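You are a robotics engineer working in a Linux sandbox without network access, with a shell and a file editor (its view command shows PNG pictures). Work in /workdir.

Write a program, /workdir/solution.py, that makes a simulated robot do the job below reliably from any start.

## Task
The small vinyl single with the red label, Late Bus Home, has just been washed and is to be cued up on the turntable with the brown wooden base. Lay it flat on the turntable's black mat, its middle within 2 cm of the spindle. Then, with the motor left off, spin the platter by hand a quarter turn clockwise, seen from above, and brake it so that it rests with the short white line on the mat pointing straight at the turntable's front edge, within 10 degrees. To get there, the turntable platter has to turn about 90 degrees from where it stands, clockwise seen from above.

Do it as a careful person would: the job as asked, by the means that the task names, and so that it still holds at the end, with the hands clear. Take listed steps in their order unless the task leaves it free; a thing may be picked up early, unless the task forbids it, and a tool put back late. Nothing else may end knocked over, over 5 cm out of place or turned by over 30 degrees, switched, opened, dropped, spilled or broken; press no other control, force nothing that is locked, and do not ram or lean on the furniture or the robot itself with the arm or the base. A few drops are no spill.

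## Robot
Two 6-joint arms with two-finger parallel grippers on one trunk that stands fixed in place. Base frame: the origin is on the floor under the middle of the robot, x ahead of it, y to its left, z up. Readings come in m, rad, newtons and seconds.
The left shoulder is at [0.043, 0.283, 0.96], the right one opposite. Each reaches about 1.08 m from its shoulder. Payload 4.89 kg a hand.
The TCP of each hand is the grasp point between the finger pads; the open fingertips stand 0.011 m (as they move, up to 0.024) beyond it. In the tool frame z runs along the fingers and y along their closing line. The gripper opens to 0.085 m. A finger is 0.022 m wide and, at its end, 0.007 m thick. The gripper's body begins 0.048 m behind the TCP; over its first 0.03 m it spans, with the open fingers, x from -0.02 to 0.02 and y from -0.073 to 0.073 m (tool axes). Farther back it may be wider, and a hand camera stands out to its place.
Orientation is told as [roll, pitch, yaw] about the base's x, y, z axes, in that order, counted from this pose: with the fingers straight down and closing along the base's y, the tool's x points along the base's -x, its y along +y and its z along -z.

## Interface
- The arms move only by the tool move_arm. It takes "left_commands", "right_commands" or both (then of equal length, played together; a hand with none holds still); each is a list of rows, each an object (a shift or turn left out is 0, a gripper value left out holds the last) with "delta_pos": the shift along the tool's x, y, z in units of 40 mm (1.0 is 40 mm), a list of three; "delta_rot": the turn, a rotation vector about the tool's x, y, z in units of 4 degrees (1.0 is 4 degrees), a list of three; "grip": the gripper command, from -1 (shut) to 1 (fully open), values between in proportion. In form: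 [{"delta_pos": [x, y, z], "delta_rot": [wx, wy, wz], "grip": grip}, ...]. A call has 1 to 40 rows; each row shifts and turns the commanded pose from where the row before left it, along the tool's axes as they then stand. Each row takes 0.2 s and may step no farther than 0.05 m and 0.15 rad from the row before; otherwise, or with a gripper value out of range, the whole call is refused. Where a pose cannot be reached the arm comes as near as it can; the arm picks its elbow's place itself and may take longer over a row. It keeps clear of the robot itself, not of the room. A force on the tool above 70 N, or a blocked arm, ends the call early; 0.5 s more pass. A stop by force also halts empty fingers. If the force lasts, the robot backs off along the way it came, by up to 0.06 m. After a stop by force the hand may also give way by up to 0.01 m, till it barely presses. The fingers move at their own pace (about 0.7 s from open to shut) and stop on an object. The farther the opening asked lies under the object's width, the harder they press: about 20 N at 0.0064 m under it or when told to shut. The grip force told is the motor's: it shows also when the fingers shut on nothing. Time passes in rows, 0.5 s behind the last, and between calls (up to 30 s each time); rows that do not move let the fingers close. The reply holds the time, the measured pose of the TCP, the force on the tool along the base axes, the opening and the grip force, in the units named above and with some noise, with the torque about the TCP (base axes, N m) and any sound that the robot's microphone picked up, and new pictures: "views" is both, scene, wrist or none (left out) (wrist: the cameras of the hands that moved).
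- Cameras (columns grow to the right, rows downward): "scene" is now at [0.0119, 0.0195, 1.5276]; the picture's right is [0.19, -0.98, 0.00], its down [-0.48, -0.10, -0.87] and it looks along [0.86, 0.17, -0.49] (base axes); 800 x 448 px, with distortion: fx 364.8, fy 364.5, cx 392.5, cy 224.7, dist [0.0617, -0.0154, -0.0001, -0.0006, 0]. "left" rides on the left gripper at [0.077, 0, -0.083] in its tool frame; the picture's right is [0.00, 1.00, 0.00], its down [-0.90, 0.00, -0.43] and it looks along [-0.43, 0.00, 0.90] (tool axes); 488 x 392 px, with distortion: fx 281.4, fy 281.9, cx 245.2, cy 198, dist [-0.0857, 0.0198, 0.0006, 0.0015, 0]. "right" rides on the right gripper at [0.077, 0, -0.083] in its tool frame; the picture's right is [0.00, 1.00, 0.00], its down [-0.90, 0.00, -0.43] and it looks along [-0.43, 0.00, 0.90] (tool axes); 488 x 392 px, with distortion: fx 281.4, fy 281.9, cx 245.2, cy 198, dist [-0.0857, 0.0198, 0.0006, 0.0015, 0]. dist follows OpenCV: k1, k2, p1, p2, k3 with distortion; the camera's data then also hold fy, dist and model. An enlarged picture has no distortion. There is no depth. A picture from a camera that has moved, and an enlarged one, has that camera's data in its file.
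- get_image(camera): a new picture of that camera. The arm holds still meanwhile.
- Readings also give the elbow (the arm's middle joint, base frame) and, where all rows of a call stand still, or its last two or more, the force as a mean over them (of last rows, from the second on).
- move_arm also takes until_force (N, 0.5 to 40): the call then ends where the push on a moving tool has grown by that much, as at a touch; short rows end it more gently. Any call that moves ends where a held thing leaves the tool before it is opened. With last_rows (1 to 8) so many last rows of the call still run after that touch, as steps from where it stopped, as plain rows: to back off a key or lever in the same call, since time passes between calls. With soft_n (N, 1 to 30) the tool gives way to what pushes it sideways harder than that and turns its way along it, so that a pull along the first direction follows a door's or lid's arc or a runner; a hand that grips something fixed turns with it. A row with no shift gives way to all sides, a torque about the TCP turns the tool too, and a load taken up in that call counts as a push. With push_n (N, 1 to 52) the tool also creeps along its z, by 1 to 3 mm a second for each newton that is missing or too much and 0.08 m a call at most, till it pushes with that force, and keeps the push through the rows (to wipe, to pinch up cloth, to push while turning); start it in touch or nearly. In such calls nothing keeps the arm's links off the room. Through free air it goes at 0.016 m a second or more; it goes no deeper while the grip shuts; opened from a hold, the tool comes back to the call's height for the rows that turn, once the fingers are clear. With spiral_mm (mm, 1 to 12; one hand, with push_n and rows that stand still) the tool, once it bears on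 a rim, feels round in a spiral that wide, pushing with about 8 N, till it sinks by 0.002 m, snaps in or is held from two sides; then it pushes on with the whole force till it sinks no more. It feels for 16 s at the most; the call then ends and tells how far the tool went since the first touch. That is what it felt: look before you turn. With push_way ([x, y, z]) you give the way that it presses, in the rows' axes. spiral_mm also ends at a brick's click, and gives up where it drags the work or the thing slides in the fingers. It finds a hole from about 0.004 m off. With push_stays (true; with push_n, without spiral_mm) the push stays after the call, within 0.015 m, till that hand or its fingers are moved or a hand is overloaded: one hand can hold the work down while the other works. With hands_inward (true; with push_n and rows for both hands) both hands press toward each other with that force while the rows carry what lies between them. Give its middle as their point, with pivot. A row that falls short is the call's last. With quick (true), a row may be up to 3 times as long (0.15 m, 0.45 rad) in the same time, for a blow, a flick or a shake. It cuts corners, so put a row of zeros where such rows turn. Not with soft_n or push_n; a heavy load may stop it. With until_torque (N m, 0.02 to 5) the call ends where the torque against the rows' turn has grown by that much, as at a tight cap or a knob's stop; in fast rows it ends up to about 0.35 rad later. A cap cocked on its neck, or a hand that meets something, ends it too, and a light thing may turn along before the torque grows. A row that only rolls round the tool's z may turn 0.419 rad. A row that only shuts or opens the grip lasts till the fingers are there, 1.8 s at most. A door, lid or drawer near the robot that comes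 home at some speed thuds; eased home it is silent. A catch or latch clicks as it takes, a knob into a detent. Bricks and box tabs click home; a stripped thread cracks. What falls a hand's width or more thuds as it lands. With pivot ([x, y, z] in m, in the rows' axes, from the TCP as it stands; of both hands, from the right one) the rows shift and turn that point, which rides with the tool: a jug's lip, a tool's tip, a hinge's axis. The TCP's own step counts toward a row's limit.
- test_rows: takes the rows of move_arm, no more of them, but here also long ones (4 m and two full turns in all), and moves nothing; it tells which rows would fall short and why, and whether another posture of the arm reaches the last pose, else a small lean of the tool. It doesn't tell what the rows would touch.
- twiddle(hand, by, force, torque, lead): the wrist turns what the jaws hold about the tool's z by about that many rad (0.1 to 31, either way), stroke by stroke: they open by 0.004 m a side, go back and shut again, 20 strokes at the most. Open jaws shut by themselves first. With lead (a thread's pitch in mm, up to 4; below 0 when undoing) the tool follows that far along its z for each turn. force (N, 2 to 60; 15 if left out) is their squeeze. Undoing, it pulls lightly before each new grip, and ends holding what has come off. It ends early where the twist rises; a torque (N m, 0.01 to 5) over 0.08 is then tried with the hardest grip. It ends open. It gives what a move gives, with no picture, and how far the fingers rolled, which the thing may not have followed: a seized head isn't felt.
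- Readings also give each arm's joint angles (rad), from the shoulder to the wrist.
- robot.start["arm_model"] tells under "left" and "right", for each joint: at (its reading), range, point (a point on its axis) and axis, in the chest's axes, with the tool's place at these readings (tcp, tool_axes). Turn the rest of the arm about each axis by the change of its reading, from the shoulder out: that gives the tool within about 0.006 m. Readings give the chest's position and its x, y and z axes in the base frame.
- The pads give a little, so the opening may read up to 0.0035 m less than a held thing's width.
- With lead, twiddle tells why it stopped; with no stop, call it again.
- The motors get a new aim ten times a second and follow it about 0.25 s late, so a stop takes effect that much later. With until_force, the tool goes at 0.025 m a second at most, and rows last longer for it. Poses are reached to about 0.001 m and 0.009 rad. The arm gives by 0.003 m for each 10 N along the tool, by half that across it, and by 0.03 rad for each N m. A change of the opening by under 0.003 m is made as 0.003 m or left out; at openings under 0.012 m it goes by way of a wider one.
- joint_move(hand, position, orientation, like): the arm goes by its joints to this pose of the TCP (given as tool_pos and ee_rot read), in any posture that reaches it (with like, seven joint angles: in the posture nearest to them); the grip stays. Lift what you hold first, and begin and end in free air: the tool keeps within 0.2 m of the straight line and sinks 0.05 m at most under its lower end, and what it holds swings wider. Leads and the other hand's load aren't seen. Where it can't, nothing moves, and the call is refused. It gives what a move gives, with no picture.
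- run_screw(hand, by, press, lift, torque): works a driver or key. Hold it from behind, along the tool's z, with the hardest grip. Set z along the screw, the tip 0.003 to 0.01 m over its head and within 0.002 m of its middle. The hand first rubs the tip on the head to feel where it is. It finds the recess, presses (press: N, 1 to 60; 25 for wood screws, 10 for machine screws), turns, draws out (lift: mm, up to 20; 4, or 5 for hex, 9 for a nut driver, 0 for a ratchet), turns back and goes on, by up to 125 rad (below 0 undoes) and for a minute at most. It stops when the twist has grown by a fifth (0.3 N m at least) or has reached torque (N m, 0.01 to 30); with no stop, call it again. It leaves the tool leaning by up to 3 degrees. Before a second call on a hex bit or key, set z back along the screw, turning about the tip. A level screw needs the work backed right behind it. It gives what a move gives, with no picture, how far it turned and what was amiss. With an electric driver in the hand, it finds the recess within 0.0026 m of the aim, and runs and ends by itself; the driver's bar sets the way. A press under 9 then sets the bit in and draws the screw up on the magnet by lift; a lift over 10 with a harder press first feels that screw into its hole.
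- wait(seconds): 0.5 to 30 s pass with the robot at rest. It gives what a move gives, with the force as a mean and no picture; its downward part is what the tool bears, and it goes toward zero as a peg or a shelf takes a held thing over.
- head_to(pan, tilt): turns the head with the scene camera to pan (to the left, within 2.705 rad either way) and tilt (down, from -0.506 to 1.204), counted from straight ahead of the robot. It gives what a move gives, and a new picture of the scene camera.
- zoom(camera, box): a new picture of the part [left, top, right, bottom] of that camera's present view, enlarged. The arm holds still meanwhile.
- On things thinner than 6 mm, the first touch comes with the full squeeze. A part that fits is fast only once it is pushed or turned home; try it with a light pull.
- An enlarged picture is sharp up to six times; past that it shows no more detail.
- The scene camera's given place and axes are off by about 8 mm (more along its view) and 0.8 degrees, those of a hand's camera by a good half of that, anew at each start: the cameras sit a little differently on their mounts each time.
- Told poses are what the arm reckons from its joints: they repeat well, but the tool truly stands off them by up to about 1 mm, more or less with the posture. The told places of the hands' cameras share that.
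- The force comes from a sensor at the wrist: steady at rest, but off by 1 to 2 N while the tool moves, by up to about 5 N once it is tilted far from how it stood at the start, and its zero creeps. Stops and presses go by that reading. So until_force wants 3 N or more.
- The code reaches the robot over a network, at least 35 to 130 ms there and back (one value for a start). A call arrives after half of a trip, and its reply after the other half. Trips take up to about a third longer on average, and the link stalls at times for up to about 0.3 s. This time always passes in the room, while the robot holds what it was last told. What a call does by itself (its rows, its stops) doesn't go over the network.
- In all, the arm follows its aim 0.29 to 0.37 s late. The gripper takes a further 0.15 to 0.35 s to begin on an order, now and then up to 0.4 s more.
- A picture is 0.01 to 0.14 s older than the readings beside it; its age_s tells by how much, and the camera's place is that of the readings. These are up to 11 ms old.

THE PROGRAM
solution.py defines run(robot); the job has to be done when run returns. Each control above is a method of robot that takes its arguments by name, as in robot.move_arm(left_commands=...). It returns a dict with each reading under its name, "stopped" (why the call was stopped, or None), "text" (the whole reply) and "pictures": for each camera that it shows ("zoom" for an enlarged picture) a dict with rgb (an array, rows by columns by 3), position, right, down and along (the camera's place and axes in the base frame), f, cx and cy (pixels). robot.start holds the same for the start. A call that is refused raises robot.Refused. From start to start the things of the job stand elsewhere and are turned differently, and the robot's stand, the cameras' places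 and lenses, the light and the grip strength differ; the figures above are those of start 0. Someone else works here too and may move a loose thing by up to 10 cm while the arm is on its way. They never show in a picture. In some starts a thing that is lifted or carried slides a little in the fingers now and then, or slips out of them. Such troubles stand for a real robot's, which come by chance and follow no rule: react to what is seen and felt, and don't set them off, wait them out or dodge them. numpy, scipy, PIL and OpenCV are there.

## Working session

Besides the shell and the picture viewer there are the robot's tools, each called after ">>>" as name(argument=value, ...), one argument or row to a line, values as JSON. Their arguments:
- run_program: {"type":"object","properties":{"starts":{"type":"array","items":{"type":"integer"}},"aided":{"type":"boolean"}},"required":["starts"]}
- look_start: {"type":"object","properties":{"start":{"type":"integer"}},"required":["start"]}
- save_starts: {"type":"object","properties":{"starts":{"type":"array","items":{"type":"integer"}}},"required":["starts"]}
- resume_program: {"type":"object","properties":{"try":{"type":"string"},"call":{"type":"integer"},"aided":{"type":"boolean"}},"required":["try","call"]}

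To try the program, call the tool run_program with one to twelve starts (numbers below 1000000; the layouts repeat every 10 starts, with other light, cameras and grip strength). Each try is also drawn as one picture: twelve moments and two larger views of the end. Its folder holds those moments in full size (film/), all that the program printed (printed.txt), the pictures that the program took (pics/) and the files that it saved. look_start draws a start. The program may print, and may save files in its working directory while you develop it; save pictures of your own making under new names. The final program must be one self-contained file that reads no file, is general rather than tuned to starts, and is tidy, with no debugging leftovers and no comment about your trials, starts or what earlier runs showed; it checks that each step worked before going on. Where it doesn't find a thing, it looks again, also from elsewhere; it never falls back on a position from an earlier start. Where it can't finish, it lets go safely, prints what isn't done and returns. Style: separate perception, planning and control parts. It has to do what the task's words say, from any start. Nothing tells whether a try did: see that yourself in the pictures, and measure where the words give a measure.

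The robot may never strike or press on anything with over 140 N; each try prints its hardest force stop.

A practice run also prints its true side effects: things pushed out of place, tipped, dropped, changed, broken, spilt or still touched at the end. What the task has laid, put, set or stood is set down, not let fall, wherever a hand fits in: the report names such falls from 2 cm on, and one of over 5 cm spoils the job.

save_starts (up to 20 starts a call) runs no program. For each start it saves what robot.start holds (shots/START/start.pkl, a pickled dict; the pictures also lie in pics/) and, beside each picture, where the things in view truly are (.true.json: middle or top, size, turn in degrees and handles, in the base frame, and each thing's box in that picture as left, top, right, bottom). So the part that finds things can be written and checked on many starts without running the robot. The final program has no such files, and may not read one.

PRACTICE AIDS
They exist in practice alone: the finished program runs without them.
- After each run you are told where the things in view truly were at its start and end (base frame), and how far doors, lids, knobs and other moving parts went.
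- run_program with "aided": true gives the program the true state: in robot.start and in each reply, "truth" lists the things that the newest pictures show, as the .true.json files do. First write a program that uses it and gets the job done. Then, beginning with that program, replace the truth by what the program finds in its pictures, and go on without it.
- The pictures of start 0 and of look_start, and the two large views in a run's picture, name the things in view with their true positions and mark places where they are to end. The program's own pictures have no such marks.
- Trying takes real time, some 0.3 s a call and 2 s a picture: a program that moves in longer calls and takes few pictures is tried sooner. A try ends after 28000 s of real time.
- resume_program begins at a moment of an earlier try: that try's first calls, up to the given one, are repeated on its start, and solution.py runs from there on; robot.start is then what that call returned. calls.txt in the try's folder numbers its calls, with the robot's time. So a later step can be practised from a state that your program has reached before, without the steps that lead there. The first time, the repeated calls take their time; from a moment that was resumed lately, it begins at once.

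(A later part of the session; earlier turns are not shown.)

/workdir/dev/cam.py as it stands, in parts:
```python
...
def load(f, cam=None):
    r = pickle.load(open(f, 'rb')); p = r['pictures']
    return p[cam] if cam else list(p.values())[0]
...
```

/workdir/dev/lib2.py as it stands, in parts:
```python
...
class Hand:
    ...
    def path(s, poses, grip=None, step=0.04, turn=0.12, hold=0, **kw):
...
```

>>> run_program(
  starts=[3,4,5,6,10,11,17,18,19,20],
  aided=true,
)

```text
start 3: the program ran to its end; ended at 78 s after 40 calls; force stops 0; side effects: none; picture: runs/007_start3/film.png
truly, at the start (base frame, m): vinyl single middle [0.8, 0.22, 0.933], turned 180.0 degrees; turntable mat top [0.81, -0.18, 0.914], turned -90.0 degrees; turntable platter middle [0.81, -0.18, 0.906], turned to 0.0 degrees (shut 0.0, open 360.0); fluid pump button middle [0.678, 0.19, 0.923], slid to -0.0 (shut 0.0, open 0.008); washer vacuum switch middle [0.675, 0.25, 0.922], turned to -7.0 degrees (shut -7.0, open 7.0); washer motor switch middle [0.675, 0.31, 0.922], turned to -7.0 degrees (shut -7.0, open 7.0); turntable motor switch middle [0.675, -0.04, 0.902], turned to -7.0 degrees (shut -7.0, open 7.0); turntable speed switch middle [0.675, -0.32, 0.902], turned to -7.0 degrees (shut -7.0, open 7.0); velvet lip middle [0.768, 0.085, 0.937], slid to -0.0 (shut 0.0, open 0.003); washer platter middle [0.8, 0.22, 0.926], turned to 0.0 degrees (shut 0.0, open 360.0); duplicator rewind button middle [0.689, 0.41, 0.898], slid to -0.0 (shut 0.0, open 0.003); suction wand middle [0.819, 0.085, 0.947], turned to 0.0 degrees (shut 0.0, open 72.0); record washer middle [0.78, 0.19, 0.905], turned -90.0 degrees; copy start button middle [0.689, 0.445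, 0.898], slid to -0.0 (shut 0.0, open 0.003); tone arm middle [0.84, -0.38, 0.948], turned to 9.0 degrees (shut 0.0, open 9.0)
truly, at the end (base frame, m): vinyl single middle [0.809, -0.18, 0.915], turned 89.0 degrees; turntable mat top [0.81, -0.18, 0.914], turned 180.0 degrees; turntable platter middle [0.81, -0.18, 0.906], turned to 90.1 degrees (shut 0.0, open 360.0); record level knob middle [0.698, -0.545, 0.967], turned to 135.0 degrees (shut 0.0, open 270.0); copy start button middle [0.689, 0.445, 0.898], slid to -0.0 (shut 0.0, open 0.003); tape machine rewind button middle [0.7, -0.665, 0.962], slid to -0.0 (shut 0.0, open 0.003); duplicator rewind button middle [0.689, 0.41, 0.898], slid to -0.0 (shut 0.0, open 0.003); washer motor switch middle [0.675, 0.31, 0.922], turned to -7.0 degrees (shut -7.0, open 7.0); turntable speed switch middle [0.675, -0.32, 0.902], turned to -7.0 degrees (shut -7.0, open 7.0); duplicator power switch middle [0.687, 0.625, 0.9], turned to -7.0 degrees (shut -7.0, open 7.0); tape machine fast forward button middle [0.7, -0.711, 0.962], slid to -0.0 (shut 0.0, open 0.003); washer vacuum switch middle [0.675, 0.25, 0.922], turned to -7.0 degrees (shut -7.0, open 7.0); tape machine play button middle [0.7, -0.757, 0.962], slid to -0.0 (shut 0.0, open 0.003)
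truly, parts that move: turntable platter turns from 0 (shut) to 360 (open) degrees: 0 at the start, -0.1 to 90.4 on the way, 90.1 at the end; fluid pump button slides from 0 (shut) to 8 (open) mm: -0 at the start, -0 to -0 on the way, -0 at the end; washer vacuum switch turns from -7 (shut) to 7 (open) degrees: -7 at the start, -7 to -7 on the way, -7 at the end; washer motor switch turns from -7 (shut) to 7 (open) degrees: -7 at the start, -7 to -7 on the way, -7 at the end; turntable motor switch turns from -7 (shut) to 7 (open) degrees: -7 at the start, -7 to -7 on the way, -7 at the end; turntable speed switch turns from -7 (shut) to 7 (open) degrees: -7 at the start, -7 to -7 on the way, -7 at the end; velvet lip slides from 0 (shut) to 3 (open) mm: -0 at the start, -0 to -0 on the way, -0 at the end; washer platter turns from 0 (shut) to 360 (open) degrees: 0 at the start, 0 to 0.1 on the way, 0.1 at the end

start 4: the program ran to its end; ended at 76 s after 40 calls; force stops 0; side effects: none; picture: runs/007_start4/film.png
truly, at the start (base frame, m): vinyl single middle [0.8, 0.22, 0.933], turned 180.0 degrees; turntable mat top [0.81, -0.18, 0.914], turned -90.0 degrees; turntable platter middle [0.81, -0.18, 0.906], turned to 0.0 degrees (shut 0.0, open 360.0); washer motor switch middle [0.675, 0.31, 0.922], turned to -7.0 degrees (shut -7.0, open 7.0); washer vacuum switch middle [0.675, 0.25, 0.922], turned to -7.0 degrees (shut -7.0, open 7.0); fluid pump button middle [0.678, 0.19, 0.923], slid to -0.0 (shut 0.0, open 0.008); duplicator rewind button middle [0.689, 0.41, 0.898], slid to -0.0 (shut 0.0, open 0.003); turntable speed switch middle [0.675, -0.32, 0.902], turned to -7.0 degrees (shut -7.0, open 7.0); copy start button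 middle [0.689, 0.445, 0.898], slid to -0.0 (shut 0.0, open 0.003); washer platter middle [0.8, 0.22, 0.926], turned to 0.0 degrees (shut 0.0, open 360.0); turntable motor switch middle [0.675, -0.04, 0.902], turned to -7.0 degrees (shut -7.0, open 7.0); velvet lip middle [0.768, 0.085, 0.937], slid to -0.0 (shut 0.0, open 0.003); record washer middle [0.78, 0.19, 0.905], turned -90.0 degrees; record level knob middle [0.698, -0.545, 0.967], turned to 135.0 degrees (shut 0.0, open 270.0); suction wand middle [0.819, 0.085, 0.947], turned to 0.0 degrees (shut 0.0, open 72.0); cassette duplicator middle [0.75, 0.52, 0.858], turned -90.0 degrees
truly, at the end (base frame, m): vinyl single middle [0.81, -0.181, 0.915], turned 89.0 degrees; turntable mat top [0.81, -0.18, 0.914], turned 179.0 degrees; turntable platter middle [0.81, -0.18, 0.906], turned to 90.7 degrees (shut 0.0, open 360.0); record level knob middle [0.698, -0.545, 0.967], turned to 135.0 degrees (shut 0.0, open 270.0); copy start button middle [0.689, 0.445, 0.898], slid to -0.0 (shut 0.0, open 0.003); tape machine rewind button middle [0.7, -0.665, 0.962], slid to -0.0 (shut 0.0, open 0.003); duplicator rewind button middle [0.689, 0.41, 0.898], slid to -0.0 (shut 0.0, open 0.003); washer motor switch middle [0.675, 0.31, 0.922], turned to -7.0 degrees (shut -7.0, open 7.0); turntable speed switch middle [0.675, -0.32, 0.902], turned to -7.0 degrees (shut -7.0, open 7.0); duplicator power switch middle [0.687, 0.625, 0.9], turned to -7.0 degrees (shut -7.0, open 7.0); tape machine fast forward button middle [0.7, -0.711, 0.962], slid to -0.0 (shut 0.0, open 0.003); washer vacuum switch middle [0.675, 0.25, 0.922], turned to -7.0 degrees (shut -7.0, open 7.0); tape machine play button middle [0.7, -0.757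, 0.962], slid to -0.0 (shut 0.0, open 0.003)
truly, parts that move: turntable platter turns from 0 (shut) to 360 (open) degrees: 0 at the start, -0.1 to 90.7 on the way, 90.7 at the end; washer motor switch turns from -7 (shut) to 7 (open) degrees: -7 at the start, -7 to -7 on the way, -7 at the end; washer vacuum switch turns from -7 (shut) to 7 (open) degrees: -7 at the start, -7 to -7 on the way, -7 at the end; fluid pump button slides from 0 (shut) to 8 (open) mm: -0 at the start, -0 to -0 on the way, -0 at the end; duplicator rewind button slides from 0 (shut) to 3 (open) mm: -0 at the start, -0 to -0 on the way, -0 at the end; turntable speed switch turns from -7 (shut) to 7 (open) degrees: -7 at the start, -7 to -7 on the way, -7 at the end; copy start button slides from 0 (shut) to 3 (open) mm: -0 at the start, -0 to -0 on the way, -0 at the end; washer platter turns from 0 (shut) to 360 (open) degrees: 0 at the start, 0 to 0 on the way, 0 at the end

start 5: the program ran to its end; ended at 77 s after 40 calls; force stops 0; side effects: none; picture: runs/007_start5/film.png
truly, at the start (base frame, m): vinyl single middle [0.8, 0.22, 0.933], turned 180.0 degrees; turntable mat top [0.81, -0.18, 0.914], turned -90.0 degrees; turntable platter middle [0.81, -0.18, 0.906], turned to 0.0 degrees (shut 0.0, open 360.0); turntable speed switch middle [0.675, -0.32, 0.902], turned to -7.0 degrees (shut -7.0, open 7.0); turntable motor switch middle [0.675, -0.04, 0.902], turned to -7.0 degrees (shut -7.0, open 7.0); fluid pump button middle [0.678, 0.19, 0.923], slid to -0.0 (shut 0.0, open 0.008); washer vacuum switch middle [0.675, 0.25, 0.922], turned to -7.0 degrees (shut -7.0, open 7.0); record level knob middle [0.698, -0.545, 0.967], turned to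 135.0 degrees (shut 0.0, open 270.0); washer motor switch middle [0.675, 0.31, 0.922], turned to -7.0 degrees (shut -7.0, open 7.0); tone arm middle [0.84, -0.38, 0.948], turned to 9.0 degrees (shut 0.0, open 9.0)
truly, at the end (base frame, m): vinyl single middle [0.811, -0.18, 0.915], turned 90.0 degrees; turntable mat top [0.81, -0.18, 0.914], turned 180.0 degrees; turntable platter middle [0.81, -0.18, 0.906], turned to 90.3 degrees (shut 0.0, open 360.0); record level knob middle [0.698, -0.545, 0.967], turned to 135.0 degrees (shut 0.0, open 270.0); copy start button middle [0.689, 0.445, 0.898], slid to -0.0 (shut 0.0, open 0.003); tape machine rewind button middle [0.7, -0.665, 0.962], slid to -0.0 (shut 0.0, open 0.003); duplicator rewind button middle [0.689, 0.41, 0.898], slid to -0.0 (shut 0.0, open 0.003); washer motor switch middle [0.675, 0.31, 0.922], turned to -7.0 degrees (shut -7.0, open 7.0); turntable speed switch middle [0.675, -0.32, 0.902], turned to -7.0 degrees (shut -7.0, open 7.0); duplicator power switch middle [0.687, 0.625, 0.9], turned to -7.0 degrees (shut -7.0, open 7.0); tape machine fast forward button middle [0.7, -0.711, 0.962], slid to -0.0 (shut 0.0, open 0.003); washer vacuum switch middle [0.675, 0.25, 0.922], turned to -7.0 degrees (shut -7.0, open 7.0); tape machine play button middle [0.7, -0.757, 0.962], slid to -0.0 (shut 0.0, open 0.003)
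truly, parts that move: turntable platter turns from 0 (shut) to 360 (open) degrees: 0 at the start, -0.1 to 90.6 on the way, 90.3 at the end; turntable speed switch turns from -7 (shut) to 7 (open) degrees: -7 at the start, -7 to -7 on the way, -7 at the end; turntable motor switch turns from -7 (shut) to 7 (open) degrees: -7 at the start, -7 to -7 on the way, -7 at the end; fluid pump button slides from 0 (shut) to 8 (open) mm: -0 at the start, -0 to -0 on the way, -0 at the end; washer vacuum switch turns from -7 (shut) to 7 (open) degrees: -7 at the start, -7 to -7 on the way, -7 at the end; record level knob turns from 0 (shut) to 270 (open) degrees: 135 at the start, 135 to 135 on the way, 135 at the end; washer motor switch turns from -7 (shut) to 7 (open) degrees: -7 at the start, -7 to -7 on the way, -7 at the end; tone arm turns from 0 (shut) to 9 (open) degrees: 9 at the start, 9 to 9 on the way, 9 at the end

start 6: the program ran to its end; ended at 76 s after 40 calls; force stops 0; side effects: none; picture: runs/007_start6/film.png
truly, at the start (base frame, m): vinyl single middle [0.8, 0.22, 0.933], turned 180.0 degrees; turntable mat top [0.81, -0.18, 0.914], turned -90.0 degrees; turntable platter middle [0.81, -0.18, 0.906], turned to 0.0 degrees (shut 0.0, open 360.0); turntable speed switch middle [0.675, -0.32, 0.902], turned to -7.0 degrees (shut -7.0, open 7.0); turntable motor switch middle [0.675, -0.04, 0.902], turned to -7.0 degrees (shut -7.0, open 7.0); fluid pump button middle [0.678, 0.19, 0.923], slid to -0.0 (shut 0.0, open 0.008); washer vacuum switch middle [0.675, 0.25, 0.922], turned to -7.0 degrees (shut -7.0, open 7.0); washer motor switch middle [0.675, 0.31, 0.922], turned to -7.0 degrees (shut -7.0, open 7.0); tone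 arm middle [0.84, -0.38, 0.948], turned to 9.0 degrees (shut 0.0, open 9.0); record level knob middle [0.698, -0.545, 0.967], turned to 135.0 degrees (shut 0.0, open 270.0); velvet lip middle [0.768, 0.085, 0.937], slid to -0.0 (shut 0.0, open 0.003)
truly, at the end (base frame, m): vinyl single middle [0.808, -0.18, 0.915], turned 89.0 degrees; turntable mat top [0.81, -0.18, 0.914], turned 179.0 degrees; turntable platter middle [0.81, -0.18, 0.906], turned to 90.6 degrees (shut 0.0, open 360.0); record level knob middle [0.698, -0.545, 0.967], turned to 135.0 degrees (shut 0.0, open 270.0); copy start button middle [0.689, 0.445, 0.898], slid to -0.0 (shut 0.0, open 0.003); tape machine rewind button middle [0.7, -0.665, 0.962], slid to -0.0 (shut 0.0, open 0.003); duplicator rewind button middle [0.689, 0.41, 0.898], slid to -0.0 (shut 0.0, open 0.003); washer motor switch middle [0.675, 0.31, 0.922], turned to -7.0 degrees (shut -7.0, open 7.0); turntable speed switch middle [0.675, -0.32, 0.902], turned to -7.0 degrees (shut -7.0, open 7.0); duplicator power switch middle [0.687, 0.625, 0.9], turned to -7.0 degrees (shut -7.0, open 7.0); tape machine fast forward button middle [0.7, -0.711, 0.962], slid to -0.0 (shut 0.0, open 0.003); washer vacuum switch middle [0.675, 0.25, 0.922], turned to -7.0 degrees (shut -7.0, open 7.0); tape machine play button middle [0.7, -0.757, 0.962], slid to -0.0 (shut 0.0, open 0.003)
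truly, parts that move: turntable platter turns from 0 (shut) to 360 (open) degrees: 0 at the start, -0.2 to 90.8 on the way, 90.6 at the end; turntable speed switch turns from -7 (shut) to 7 (open) degrees: -7 at the start, -7 to -7 on the way, -7 at the end; turntable motor switch turns from -7 (shut) to 7 (open) degrees: -7 at the start, -7 to -7 on the way, -7 at the end; fluid pump button slides from 0 (shut) to 8 (open) mm: -0 at the start, -0 to -0 on the way, -0 at the end; washer vacuum switch turns from -7 (shut) to 7 (open) degrees: -7 at the start, -7 to -7 on the way, -7 at the end; washer motor switch turns from -7 (shut) to 7 (open) degrees: -7 at the start, -7 to -7 on the way, -7 at the end; tone arm turns from 0 (shut) to 9 (open) degrees: 9 at the start, 9 to 9 on the way, 9 at the end; record level knob turns from 0 (shut) to 270 (open) degrees: 135 at the start, 135 to 135 on the way, 135 at the end

start 10: the program ran to its end; ended at 78 s after 40 calls; force stops 0; side effects: none; picture: runs/007_start10/film.png
truly, at the start (base frame, m): vinyl single middle [0.8, 0.22, 0.933], turned -180.0 degrees; turntable mat top [0.81, -0.18, 0.914], turned -90.0 degrees; turntable platter middle [0.81, -0.18, 0.906], turned to 0.0 degrees (shut 0.0, open 360.0); washer motor switch middle [0.675, 0.31, 0.922], turned to -7.0 degrees (shut -7.0, open 7.0); washer vacuum switch middle [0.675, 0.25, 0.922], turned to -7.0 degrees (shut -7.0, open 7.0); fluid pump button middle [0.678, 0.19, 0.923], slid to -0.0 (shut 0.0, open 0.008); duplicator rewind button middle [0.689, 0.41, 0.898], slid to -0.0 (shut 0.0, open 0.003); copy start button middle [0.689, 0.445, 0.898], slid to -0.0 (shut 0.0, open 0.003); washer platter middle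 [0.8, 0.22, 0.926], turned to 0.0 degrees (shut 0.0, open 360.0); velvet lip middle [0.768, 0.085, 0.937], slid to -0.0 (shut 0.0, open 0.003); record washer middle [0.78, 0.19, 0.905], turned -90.0 degrees; suction wand middle [0.819, 0.085, 0.947], turned to 0.0 degrees (shut 0.0, open 72.0); cassette duplicator middle [0.75, 0.52, 0.858], turned -90.0 degrees; duplicator power switch middle [0.687, 0.625, 0.9], turned to -7.0 degrees (shut -7.0, open 7.0); turntable speed switch middle [0.675, -0.32, 0.902], turned to -7.0 degrees (shut -7.0, open 7.0); turntable motor switch middle [0.675, -0.04, 0.902], turned to -7.0 degrees (shut -7.0, open 7.0)
truly, at the end (base frame, m): vinyl single middle [0.812, -0.181, 0.915], turned 89.0 degrees; turntable mat top [0.81, -0.18, 0.914], turned 179.0 degrees; turntable platter middle [0.81, -0.18, 0.906], turned to 90.8 degrees (shut 0.0, open 360.0); record level knob middle [0.698, -0.545, 0.967], turned to 135.0 degrees (shut 0.0, open 270.0); copy start button middle [0.689, 0.445, 0.898], slid to -0.0 (shut 0.0, open 0.003); tape machine rewind button middle [0.7, -0.665, 0.962], slid to -0.0 (shut 0.0, open 0.003); duplicator rewind button middle [0.689, 0.41, 0.898], slid to -0.0 (shut 0.0, open 0.003); washer motor switch middle [0.675, 0.31, 0.922], turned to -7.0 degrees (shut -7.0, open 7.0); turntable speed switch middle [0.675, -0.32, 0.902], turned to -7.0 degrees (shut -7.0, open 7.0); duplicator power switch middle [0.687, 0.625, 0.9], turned to -7.0 degrees (shut -7.0, open 7.0); tape machine fast forward button middle [0.7, -0.711, 0.962], slid to -0.0 (shut 0.0, open 0.003); washer vacuum switch middle [0.675, 0.25, 0.922], turned to -7.0 degrees (shut -7.0, open 7.0); tape machine play button middle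 [0.7, -0.757, 0.962], slid to -0.0 (shut 0.0, open 0.003)
truly, parts that move: turntable platter turns from 0 (shut) to 360 (open) degrees: 0 at the start, -0.1 to 91.1 on the way, 90.8 at the end; washer motor switch turns from -7 (shut) to 7 (open) degrees: -7 at the start, -7 to -7 on the way, -7 at the end; washer vacuum switch turns from -7 (shut) to 7 (open) degrees: -7 at the start, -7 to -7 on the way, -7 at the end; fluid pump button slides from 0 (shut) to 8 (open) mm: -0 at the start, -0 to -0 on the way, -0 at the end; duplicator rewind button slides from 0 (shut) to 3 (open) mm: -0 at the start, -0 to -0 on the way, -0 at the end; copy start button slides from 0 (shut) to 3 (open) mm: -0 at the start, -0 to -0 on the way, -0 at the end; washer platter turns from 0 (shut) to 360 (open) degrees: 0 at the start, 0 to 0.1 on the way, 0.1 at the end; velvet lip slides from 0 (shut) to 3 (open) mm: -0 at the start, -0 to -0 on the way, -0 at the end

start 11: the program ran to its end; ended at 77 s after 40 calls; force stops 0; side effects: none; picture: runs/007_start11/film.png
truly, at the start (base frame, m): vinyl single middle [0.8, 0.17, 0.933], turned 180.0 degrees; turntable mat top [0.81, -0.23, 0.914], turned -90.0 degrees; turntable platter middle [0.81, -0.23, 0.906], turned to 0.0 degrees (shut 0.0, open 360.0); washer vacuum switch middle [0.675, 0.2, 0.922], turned to -7.0 degrees (shut -7.0, open 7.0); washer motor switch middle [0.675, 0.26, 0.922], turned to -7.0 degrees (shut -7.0, open 7.0); fluid pump button middle [0.678, 0.14, 0.923], slid to -0.0 (shut 0.0, open 0.008); duplicator rewind button middle [0.689, 0.36, 0.898], slid to -0.0 (shut 0.0, open 0.003); washer platter middle [0.8, 0.17, 0.926], turned to 0.0 degrees (shut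 0.0, open 360.0); copy start button middle [0.689, 0.395, 0.898], slid to -0.0 (shut 0.0, open 0.003); velvet lip middle [0.768, 0.035, 0.937], slid to -0.0 (shut 0.0, open 0.003); turntable speed switch middle [0.675, -0.37, 0.902], turned to -7.0 degrees (shut -7.0, open 7.0); record washer middle [0.78, 0.14, 0.905], turned -90.0 degrees; turntable motor switch middle [0.675, -0.09, 0.902], turned to -7.0 degrees (shut -7.0, open 7.0); suction wand middle [0.819, 0.035, 0.947], turned to 0.0 degrees (shut 0.0, open 72.0); cassette duplicator middle [0.75, 0.47, 0.858], turned -90.0 degrees
truly, at the end (base frame, m): vinyl single middle [0.812, -0.231, 0.915], turned 90.0 degrees; turntable mat top [0.81, -0.23, 0.914], turned 179.0 degrees; turntable platter middle [0.81, -0.23, 0.906], turned to 90.5 degrees (shut 0.0, open 360.0); record level knob middle [0.698, -0.595, 0.967], turned to 135.0 degrees (shut 0.0, open 270.0); turntable speed switch middle [0.675, -0.37, 0.902], turned to -7.0 degrees (shut -7.0, open 7.0); duplicator power switch middle [0.687, 0.575, 0.9], turned to -7.0 degrees (shut -7.0, open 7.0); copy start button middle [0.689, 0.395, 0.898], slid to -0.0 (shut 0.0, open 0.003); duplicator rewind button middle [0.689, 0.36, 0.898], slid to -0.0 (shut 0.0, open 0.003); tape machine rewind button middle [0.7, -0.715, 0.962], slid to -0.0 (shut 0.0, open 0.003); washer motor switch middle [0.675, 0.26, 0.922], turned to -7.0 degrees (shut -7.0, open 7.0); erase button middle [0.68, 0.69, 0.888], slid to -0.0 (shut 0.0, open 0.003); tape machine fast forward button middle [0.7, -0.761, 0.962], slid to -0.0 (shut 0.0, open 0.003)
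truly, parts that move: turntable platter turns from 0 (shut) to 360 (open) degrees: 0 at the start, -0.2 to 90.7 on the way, 90.5 at the end; washer vacuum switch turns from -7 (shut) to 7 (open) degrees: -7 at the start, -7 to -7 on the way, -7 at the end; washer motor switch turns from -7 (shut) to 7 (open) degrees: -7 at the start, -7 to -7 on the way, -7 at the end; fluid pump button slides from 0 (shut) to 8 (open) mm: -0 at the start, -0 to -0 on the way, -0 at the end; duplicator rewind button slides from 0 (shut) to 3 (open) mm: -0 at the start, -0 to -0 on the way, -0 at the end; washer platter turns from 0 (shut) to 360 (open) degrees: 0 at the start, 0 to 0.1 on the way, 0.1 at the end; copy start button slides from 0 (shut) to 3 (open) mm: -0 at the start, -0 to -0 on the way, -0 at the end; velvet lip slides from 0 (shut) to 3 (open) mm: -0 at the start, -0 to -0 on the way, -0 at the end

start 17: the program ran to its end; ended at 75 s after 40 calls; force stops 0; side effects: none; picture: runs/007_start17/film.png
truly, at the start (base frame, m): vinyl single middle [0.8, 0.17, 0.933], turned 180.0 degrees; turntable mat top [0.81, -0.23, 0.914], turned -90.0 degrees; turntable platter middle [0.81, -0.23, 0.906], turned to 0.0 degrees (shut 0.0, open 360.0); turntable motor switch middle [0.675, -0.09, 0.902], turned to -7.0 degrees (shut -7.0, open 7.0); turntable speed switch middle [0.675, -0.37, 0.902], turned to -7.0 degrees (shut -7.0, open 7.0); fluid pump button middle [0.678, 0.14, 0.923], slid to -0.0 (shut 0.0, open 0.008); washer vacuum switch middle [0.675, 0.2, 0.922], turned to -7.0 degrees (shut -7.0, open 7.0); washer motor switch middle [0.675, 0.26, 0.922], turned to -7.0 degrees (shut -7.0, open 7.0); velvet lip middle [0.768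, 0.035, 0.937], slid to -0.0 (shut 0.0, open 0.003); tone arm middle [0.84, -0.43, 0.948], turned to 9.0 degrees (shut 0.0, open 9.0); suction wand middle [0.819, 0.035, 0.947], turned to 0.0 degrees (shut 0.0, open 72.0); duplicator rewind button middle [0.689, 0.36, 0.898], slid to -0.0 (shut 0.0, open 0.003)
truly, at the end (base frame, m): vinyl single middle [0.809, -0.231, 0.915], turned 89.0 degrees; turntable mat top [0.81, -0.23, 0.914], turned 179.0 degrees; turntable platter middle [0.81, -0.23, 0.906], turned to 90.6 degrees (shut 0.0, open 360.0); record level knob middle [0.698, -0.595, 0.967], turned to 135.0 degrees (shut 0.0, open 270.0); turntable speed switch middle [0.675, -0.37, 0.902], turned to -7.0 degrees (shut -7.0, open 7.0); duplicator power switch middle [0.687, 0.575, 0.9], turned to -7.0 degrees (shut -7.0, open 7.0); copy start button middle [0.689, 0.395, 0.898], slid to -0.0 (shut 0.0, open 0.003); duplicator rewind button middle [0.689, 0.36, 0.898], slid to -0.0 (shut 0.0, open 0.003); tape machine rewind button middle [0.7, -0.715, 0.962], slid to -0.0 (shut 0.0, open 0.003); washer motor switch middle [0.675, 0.26, 0.922], turned to -7.0 degrees (shut -7.0, open 7.0); erase button middle [0.68, 0.69, 0.888], slid to -0.0 (shut 0.0, open 0.003); tape machine fast forward button middle [0.7, -0.761, 0.962], slid to -0.0 (shut 0.0, open 0.003)
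truly, parts that move: turntable platter turns from 0 (shut) to 360 (open) degrees: 0 at the start, 0 to 90.6 on the way, 90.6 at the end; turntable motor switch turns from -7 (shut) to 7 (open) degrees: -7 at the start, -7 to -7 on the way, -7 at the end; turntable speed switch turns from -7 (shut) to 7 (open) degrees: -7 at the start, -7 to -7 on the way, -7 at the end; fluid pump button slides from 0 (shut) to 8 (open) mm: -0 at the start, -0 to -0 on the way, -0 at the end; washer vacuum switch turns from -7 (shut) to 7 (open) degrees: -7 at the start, -7 to -7 on the way, -7 at the end; washer motor switch turns from -7 (shut) to 7 (open) degrees: -7 at the start, -7 to -7 on the way, -7 at the end; velvet lip slides from 0 (shut) to 3 (open) mm: -0 at the start, -0 to -0 on the way, -0 at the end; tone arm turns from 0 (shut) to 9 (open) degrees: 9 at the start, 9 to 9 on the way, 9 at the end

start 18: the program ran to its end; ended at 77 s after 40 calls; force stops 0; side effects: none; picture: runs/007_start18/film.png
truly, at the start (base frame, m): vinyl single middle [0.85, 0.17, 0.933], turned 180.0 degrees; turntable mat top [0.86, -0.23, 0.914], turned -90.0 degrees; turntable platter middle [0.86, -0.23, 0.906], turned to 0.0 degrees (shut 0.0, open 360.0); washer vacuum switch middle [0.725, 0.2, 0.922], turned to -7.0 degrees (shut -7.0, open 7.0); washer motor switch middle [0.725, 0.26, 0.922], turned to -7.0 degrees (shut -7.0, open 7.0); fluid pump button middle [0.728, 0.14, 0.923], slid to -0.0 (shut 0.0, open 0.008); turntable motor switch middle [0.725, -0.09, 0.902], turned to -7.0 degrees (shut -7.0, open 7.0); turntable speed switch middle [0.725, -0.37, 0.902], turned to -7.0 degrees (shut -7.0, open 7.0); duplicator rewind button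 middle [0.739, 0.36, 0.898], slid to -0.0 (shut 0.0, open 0.003); copy start button middle [0.739, 0.395, 0.898], slid to -0.0 (shut 0.0, open 0.003); washer platter middle [0.85, 0.17, 0.926], turned to -0.0 degrees (shut 0.0, open 360.0); velvet lip middle [0.818, 0.035, 0.937], slid to -0.0 (shut 0.0, open 0.003); record washer middle [0.83, 0.14, 0.905], turned -90.0 degrees
truly, at the end (base frame, m): vinyl single middle [0.861, -0.23, 0.915], turned 89.0 degrees; turntable mat top [0.86, -0.23, 0.914], turned 179.0 degrees; turntable platter middle [0.86, -0.23, 0.906], turned to 90.6 degrees (shut 0.0, open 360.0); record level knob middle [0.748, -0.595, 0.967], turned to 135.0 degrees (shut 0.0, open 270.0); turntable speed switch middle [0.725, -0.37, 0.902], turned to -7.0 degrees (shut -7.0, open 7.0); duplicator power switch middle [0.737, 0.575, 0.9], turned to -7.0 degrees (shut -7.0, open 7.0); copy start button middle [0.739, 0.395, 0.898], slid to -0.0 (shut 0.0, open 0.003); duplicator rewind button middle [0.739, 0.36, 0.898], slid to -0.0 (shut 0.0, open 0.003); tape machine rewind button middle [0.75, -0.715, 0.962], slid to -0.0 (shut 0.0, open 0.003); washer motor switch middle [0.725, 0.26, 0.922], turned to -7.0 degrees (shut -7.0, open 7.0)
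truly, parts that move: turntable platter turns from 0 (shut) to 360 (open) degrees: 0 at the start, -0.1 to 90.7 on the way, 90.6 at the end; washer vacuum switch turns from -7 (shut) to 7 (open) degrees: -7 at the start, -7 to -7 on the way, -7 at the end; washer motor switch turns from -7 (shut) to 7 (open) degrees: -7 at the start, -7 to -7 on the way, -7 at the end; fluid pump button slides from 0 (shut) to 8 (open) mm: -0 at the start, -0 to -0 on the way, -0 at the end; turntable motor switch turns from -7 (shut) to 7 (open) degrees: -7 at the start, -7 to -7 on the way, -7 at the end; turntable speed switch turns from -7 (shut) to 7 (open) degrees: -7 at the start, -7 to -7 on the way, -7 at the end; duplicator rewind button slides from 0 (shut) to 3 (open) mm: -0 at the start, -0 to -0 on the way, -0 at the end; copy start button slides from 0 (shut) to 3 (open) mm: -0 at the start, -0 to -0 on the way, -0 at the end

start 19: the program ran to its end; ended at 78 s after 40 calls; force stops 0; side effects: none; picture: runs/007_start19/film.png
truly, at the start (base frame, m): vinyl single middle [0.85, 0.17, 0.933], turned 180.0 degrees; turntable mat top [0.86, -0.23, 0.914], turned -90.0 degrees; turntable platter middle [0.86, -0.23, 0.906], turned to 0.0 degrees (shut 0.0, open 360.0); turntable motor switch middle [0.725, -0.09, 0.902], turned to -7.0 degrees (shut -7.0, open 7.0); turntable speed switch middle [0.725, -0.37, 0.902], turned to -7.0 degrees (shut -7.0, open 7.0); fluid pump button middle [0.728, 0.14, 0.923], slid to -0.0 (shut 0.0, open 0.008); washer vacuum switch middle [0.725, 0.2, 0.922], turned to -7.0 degrees (shut -7.0, open 7.0); washer motor switch middle [0.725, 0.26, 0.922], turned to -7.0 degrees (shut -7.0, open 7.0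)
truly, at the end (base frame, m): vinyl single middle [0.861, -0.231, 0.915], turned 89.0 degrees; turntable mat top [0.86, -0.23, 0.914], turned 180.0 degrees; turntable platter middle [0.86, -0.23, 0.906], turned to 90.2 degrees (shut 0.0, open 360.0); record level knob middle [0.748, -0.595, 0.967], turned to 135.0 degrees (shut 0.0, open 270.0); turntable speed switch middle [0.725, -0.37, 0.902], turned to -7.0 degrees (shut -7.0, open 7.0); duplicator power switch middle [0.737, 0.575, 0.9], turned to -7.0 degrees (shut -7.0, open 7.0); copy start button middle [0.739, 0.395, 0.898], slid to -0.0 (shut 0.0, open 0.003); duplicator rewind button middle [0.739, 0.36, 0.898], slid to -0.0 (shut 0.0, open 0.003); tape machine rewind button middle [0.75, -0.715, 0.962], slid to -0.0 (shut 0.0, open 0.003); washer motor switch middle [0.725, 0.26, 0.922], turned to -7.0 degrees (shut -7.0, open 7.0)
truly, parts that move: turntable platter turns from 0 (shut) to 360 (open) degrees: 0 at the start, -0.3 to 90.3 on the way, 90.2 at the end; turntable motor switch turns from -7 (shut) to 7 (open) degrees: -7 at the start, -7 to -7 on the way, -7 at the end; turntable speed switch turns from -7 (shut) to 7 (open) degrees: -7 at the start, -7 to -7 on the way, -7 at the end; fluid pump button slides from 0 (shut) to 8 (open) mm: -0 at the start, -0 to -0 on the way, -0 at the end; washer vacuum switch turns from -7 (shut) to 7 (open) degrees: -7 at the start, -7 to -7 on the way, -7 at the end; washer motor switch turns from -7 (shut) to 7 (open) degrees: -7 at the start, -7 to -7 on the way, -7 at the end; record level knob turns from 0 (shut) to 270 (open) degrees: 135 at the start, 135 to 135 on the way, 135 at the end; tape machine rewind button slides from 0 (shut) to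 3 (open) mm: -0 at the start, -0 to -0 on the way, -0 at the end

start 20: the program ran to its end; ended at 75 s after 40 calls; force stops 0; side effects: none; picture: runs/007_start20/film.png
truly, at the start (base frame, m): vinyl single middle [0.8, 0.22, 0.933], turned -180.0 degrees; turntable mat top [0.81, -0.18, 0.914], turned -90.0 degrees; turntable platter middle [0.81, -0.18, 0.906], turned to 0.0 degrees (shut 0.0, open 360.0); washer motor switch middle [0.675, 0.31, 0.922], turned to -7.0 degrees (shut -7.0, open 7.0); washer vacuum switch middle [0.675, 0.25, 0.922], turned to -7.0 degrees (shut -7.0, open 7.0); fluid pump button middle [0.678, 0.19, 0.923], slid to -0.0 (shut 0.0, open 0.008); duplicator rewind button middle [0.689, 0.41, 0.898], slid to -0.0 (shut 0.0, open 0.003); copy start button middle [0.689, 0.445, 0.898], slid to -0.0 (shut 0.0, open 0.003); washer platter middle [0.8, 0.22, 0.926], turned to 0.0 degrees (shut 0.0, open 360.0); velvet lip middle [0.768, 0.085, 0.937], slid to -0.0 (shut 0.0, open 0.003); record washer middle [0.78, 0.19, 0.905], turned -90.0 degrees; turntable motor switch middle [0.675, -0.04, 0.902], turned to -7.0 degrees (shut -7.0, open 7.0); suction wand middle [0.819, 0.085, 0.947], turned to 0.0 degrees (shut 0.0, open 72.0); cassette duplicator middle [0.75, 0.52, 0.858], turned -90.0 degrees; turntable speed switch middle [0.675, -0.32, 0.902], turned to -7.0 degrees (shut -7.0, open 7.0); duplicator power switch middle [0.687, 0.625, 0.9], turned to -7.0 degrees (shut -7.0, open 7.0)
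truly, at the end (base frame, m): vinyl single middle [0.81, -0.18, 0.915], turned 89.0 degrees; turntable mat top [0.81, -0.18, 0.914], turned 179.0 degrees; turntable platter middle [0.81, -0.18, 0.906], turned to 90.6 degrees (shut 0.0, open 360.0); record level knob middle [0.698, -0.545, 0.967], turned to 135.0 degrees (shut 0.0, open 270.0); copy start button middle [0.689, 0.445, 0.898], slid to -0.0 (shut 0.0, open 0.003); tape machine rewind button middle [0.7, -0.665, 0.962], slid to -0.0 (shut 0.0, open 0.003); duplicator rewind button middle [0.689, 0.41, 0.898], slid to -0.0 (shut 0.0, open 0.003); washer motor switch middle [0.675, 0.31, 0.922], turned to -7.0 degrees (shut -7.0, open 7.0); turntable speed switch middle [0.675, -0.32, 0.902], turned to -7.0 degrees (shut -7.0, open 7.0); duplicator power switch middle [0.687, 0.625, 0.9], turned to -7.0 degrees (shut -7.0, open 7.0); tape machine fast forward button middle [0.7, -0.711, 0.962], slid to -0.0 (shut 0.0, open 0.003); washer vacuum switch middle [0.675, 0.25, 0.922], turned to -7.0 degrees (shut -7.0, open 7.0); tape machine play button middle [0.7, -0.757, 0.962], slid to -0.0 (shut 0.0, open 0.003)
truly, parts that move: turntable platter turns from 0 (shut) to 360 (open) degrees: 0 at the start, -0.1 to 90.6 on the way, 90.6 at the end; washer motor switch turns from -7 (shut) to 7 (open) degrees: -7 at the start, -7 to -7 on the way, -7 at the end; washer vacuum switch turns from -7 (shut) to 7 (open) degrees: -7 at the start, -7 to -7 on the way, -7 at the end; fluid pump button slides from 0 (shut) to 8 (open) mm: -0 at the start, -0 to -0 on the way, -0 at the end; duplicator rewind button slides from 0 (shut) to 3 (open) mm: -0 at the start, -0 to -0 on the way, -0 at the end; copy start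 button slides from 0 (shut) to 3 (open) mm: -0 at the start, -0 to -0 on the way, -0 at the end; washer platter turns from 0 (shut) to 360 (open) degrees: 0 at the start, 0 to 0 on the way, 0 at the end; velvet lip slides from 0 (shut) to 3 (open) mm: -0 at the start, -0 to -0 on the way, -0 at the end
```

```bash
cd /workdir; python3 - <<'EOF'
import re,glob
for d in sorted(glob.glob('runs/007_*')):
    L=open(d+'/log.txt').read().splitlines()
    errs=[[float(x) for x in re.search(r'err \[([^\]]*)\]',l).group(1).split()] for l in L if l[0]=='l']
    rel=[re.search(r'\) \[([^\]]*)\]',l) for l in L[11:21]]
    print(d[9:],'maxerr',max(max(map(abs,e)) for e in errs),' '.join('(%s)'%r.group(1).replace('.0','').replace(' ','') if r else '-' for r in rel), re.search(r'w \S+ (\S+)',L[12]).group(1))
EOF
sed -n '21,28p' runs/007_start3/log.txt | cut -c1-130
python3 - <<'EOF'
import sys; sys.path.insert(0,'/workdir/dev')
from cam import *
from PIL import Image
rows=[]
for s in (3,18):
    D=f'/workdir/runs/007_start{s}/'
    rows.append(np.hstack([cv2.resize(load(D+f'v{i}.pkl')['rgb'],(380,305),interpolation=cv2.INTER_AREA) for i in range(5)]))
    rows.append(np.hstack([cv2.resize(load(D+f'{n}.pkl')['rgb'],(475,266),interpolation=cv2.INTER_AREA) for n in ('zC','zLift','zHeld','zEnd')]))
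Image.fromarray(np.vstack(rows)).save('/workdir/pics/m.png')
EOF
```

```text
start10 maxerr 1.6 (1,0,79) (1,0,79) (1,-0,79) (2,0,80) (1,-0,79) (1,-0,80) (1,0,79) (2,0,79) (1,0,79) (1,3,79) 29.5
start11 maxerr 1.8 (1,1,79) (0,1,78) (0,1,79) (0,1,79) (1,2,79) (1,1,79) (1,1,79) (1,1,79) (0,1,79) (0,5,80) 30.6
start17 maxerr 1.8 (0,-0,79) (0,1,84) (1,0,85) (1,-0,84) (1,-0,85) (0,1,85) (0,0,84) (1,-0,88) (1,-0,88) (1,3,89) 23.1
start18 maxerr 1.9 (1,-0,79) (1,0,79) (1,-1,78) (1,-0,79) (1,1,79) (1,0,79) (1,-0,79) (1,0,79) (1,-0,79) (1,3,79) 27.7
start19 maxerr 1.8 (1,0,80) (0,0,79) (0,1,79) (1,0,79) (0,0,79) (0,1,79) (1,1,79) (0,0,79) (0,1,79) (0,5,80) 22.1
start20 maxerr 1.0 (1,-0,79) (1,1,78) (1,0,78) (0,0,79) (1,-0,79) (1,1,79) (1,1,79) (0,1,79) (1,1,79) (1,4,79) 31.8
start3 maxerr 1.4 (1,-0,79) (1,-0,79) (1,-1,79) (0,0,79) (1,-0,79) (0,-0,79) (1,0,79) (0,-0,79) (0,-1,79) (0,3,79) 34.6
start4 maxerr 1.4 (1,0,80) (1,-0,80) (1,0,80) (1,-0,80) (1,0,80) (1,0,81) (0,0,80) (1,1,80) (0,-0,80) (0,4,80) 34.3
start5 maxerr 2.0 (-0,-0,79) (-0,-1,79) (-0,-1,78) (-0,-1,80) (0,-1,80) (-1,-1,81) (0,-1,80) (-0,-1,80) (-0,-1,81) (-0,3,80) 26.7
start6 maxerr 1.5 (1,0,80) (1,0,80) (0,0,80) (0,0,85) (0,-0,85) (0,1,85) (-0,0,85) (0,1,85) (1,1,85) (1,4,86) 29.7
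l 45.3 err [ 0.3  0.8 -0.7] F [-0.4, -0.7, -1.1] w 0.016 0.3 ([0.81, -0.187, 0.949], 23) [0.0, 3.0, 79.0] 0.0  
l 46.4 err [ 0.4  0.7 -0.3] F [-0.2, -0.9, -1.6] w 0.016 0.1 ([0.81, -0.186, 0.944], 20) [0.0, -5.0, 79.0] 0.0  
l 48.3 err [ 0.1  0.8 -0.3] F [0.4, -0.7, -0.8] w 0.016 0.1 ([0.81, -0.182, 0.933], 12) [0.0, -26.0, 89.0] -0.0  
l 49.8 err [ 0.4  1.2 -0.4] F [-0.3, -1.2, -1.0] w 0.016 0.2 ([0.81, -0.181, 0.924], 6) [0.0, -42.0, 88.0] -0.0  
l 51.0 err [ 0.3  0.7 -0.8] F [-0.2, -0.9, -1.4] w 0.016 0.2 ([0.81, -0.181, 0.92], 3) [0.0, -46.0, 90.0] -0.0  
l 52.7 err [0.3 1.3 0.2] F [-0.5, -0.5, -1.7] w 0.016 0.1 ([0.81, -0.181, 0.915], 0) [0.0, -53.0, 108.0] -0.0  
l 57.5 err [-1.   0.7 -0.8] F [0.4, -0.3, 0.4] w 0.016 0.0 ([0.81, -0.181, 0.915], 0) [-360.0, -661.0, 287.0] -0.0  
r 61.0 err [0.4 1.1 1.1] F [0.3, 0.3, 0.6] w 0.0 33.0 ([0.81, -0.181, 0.915], 0) [-110.0, -2.0, 34.0] -0.0  
```

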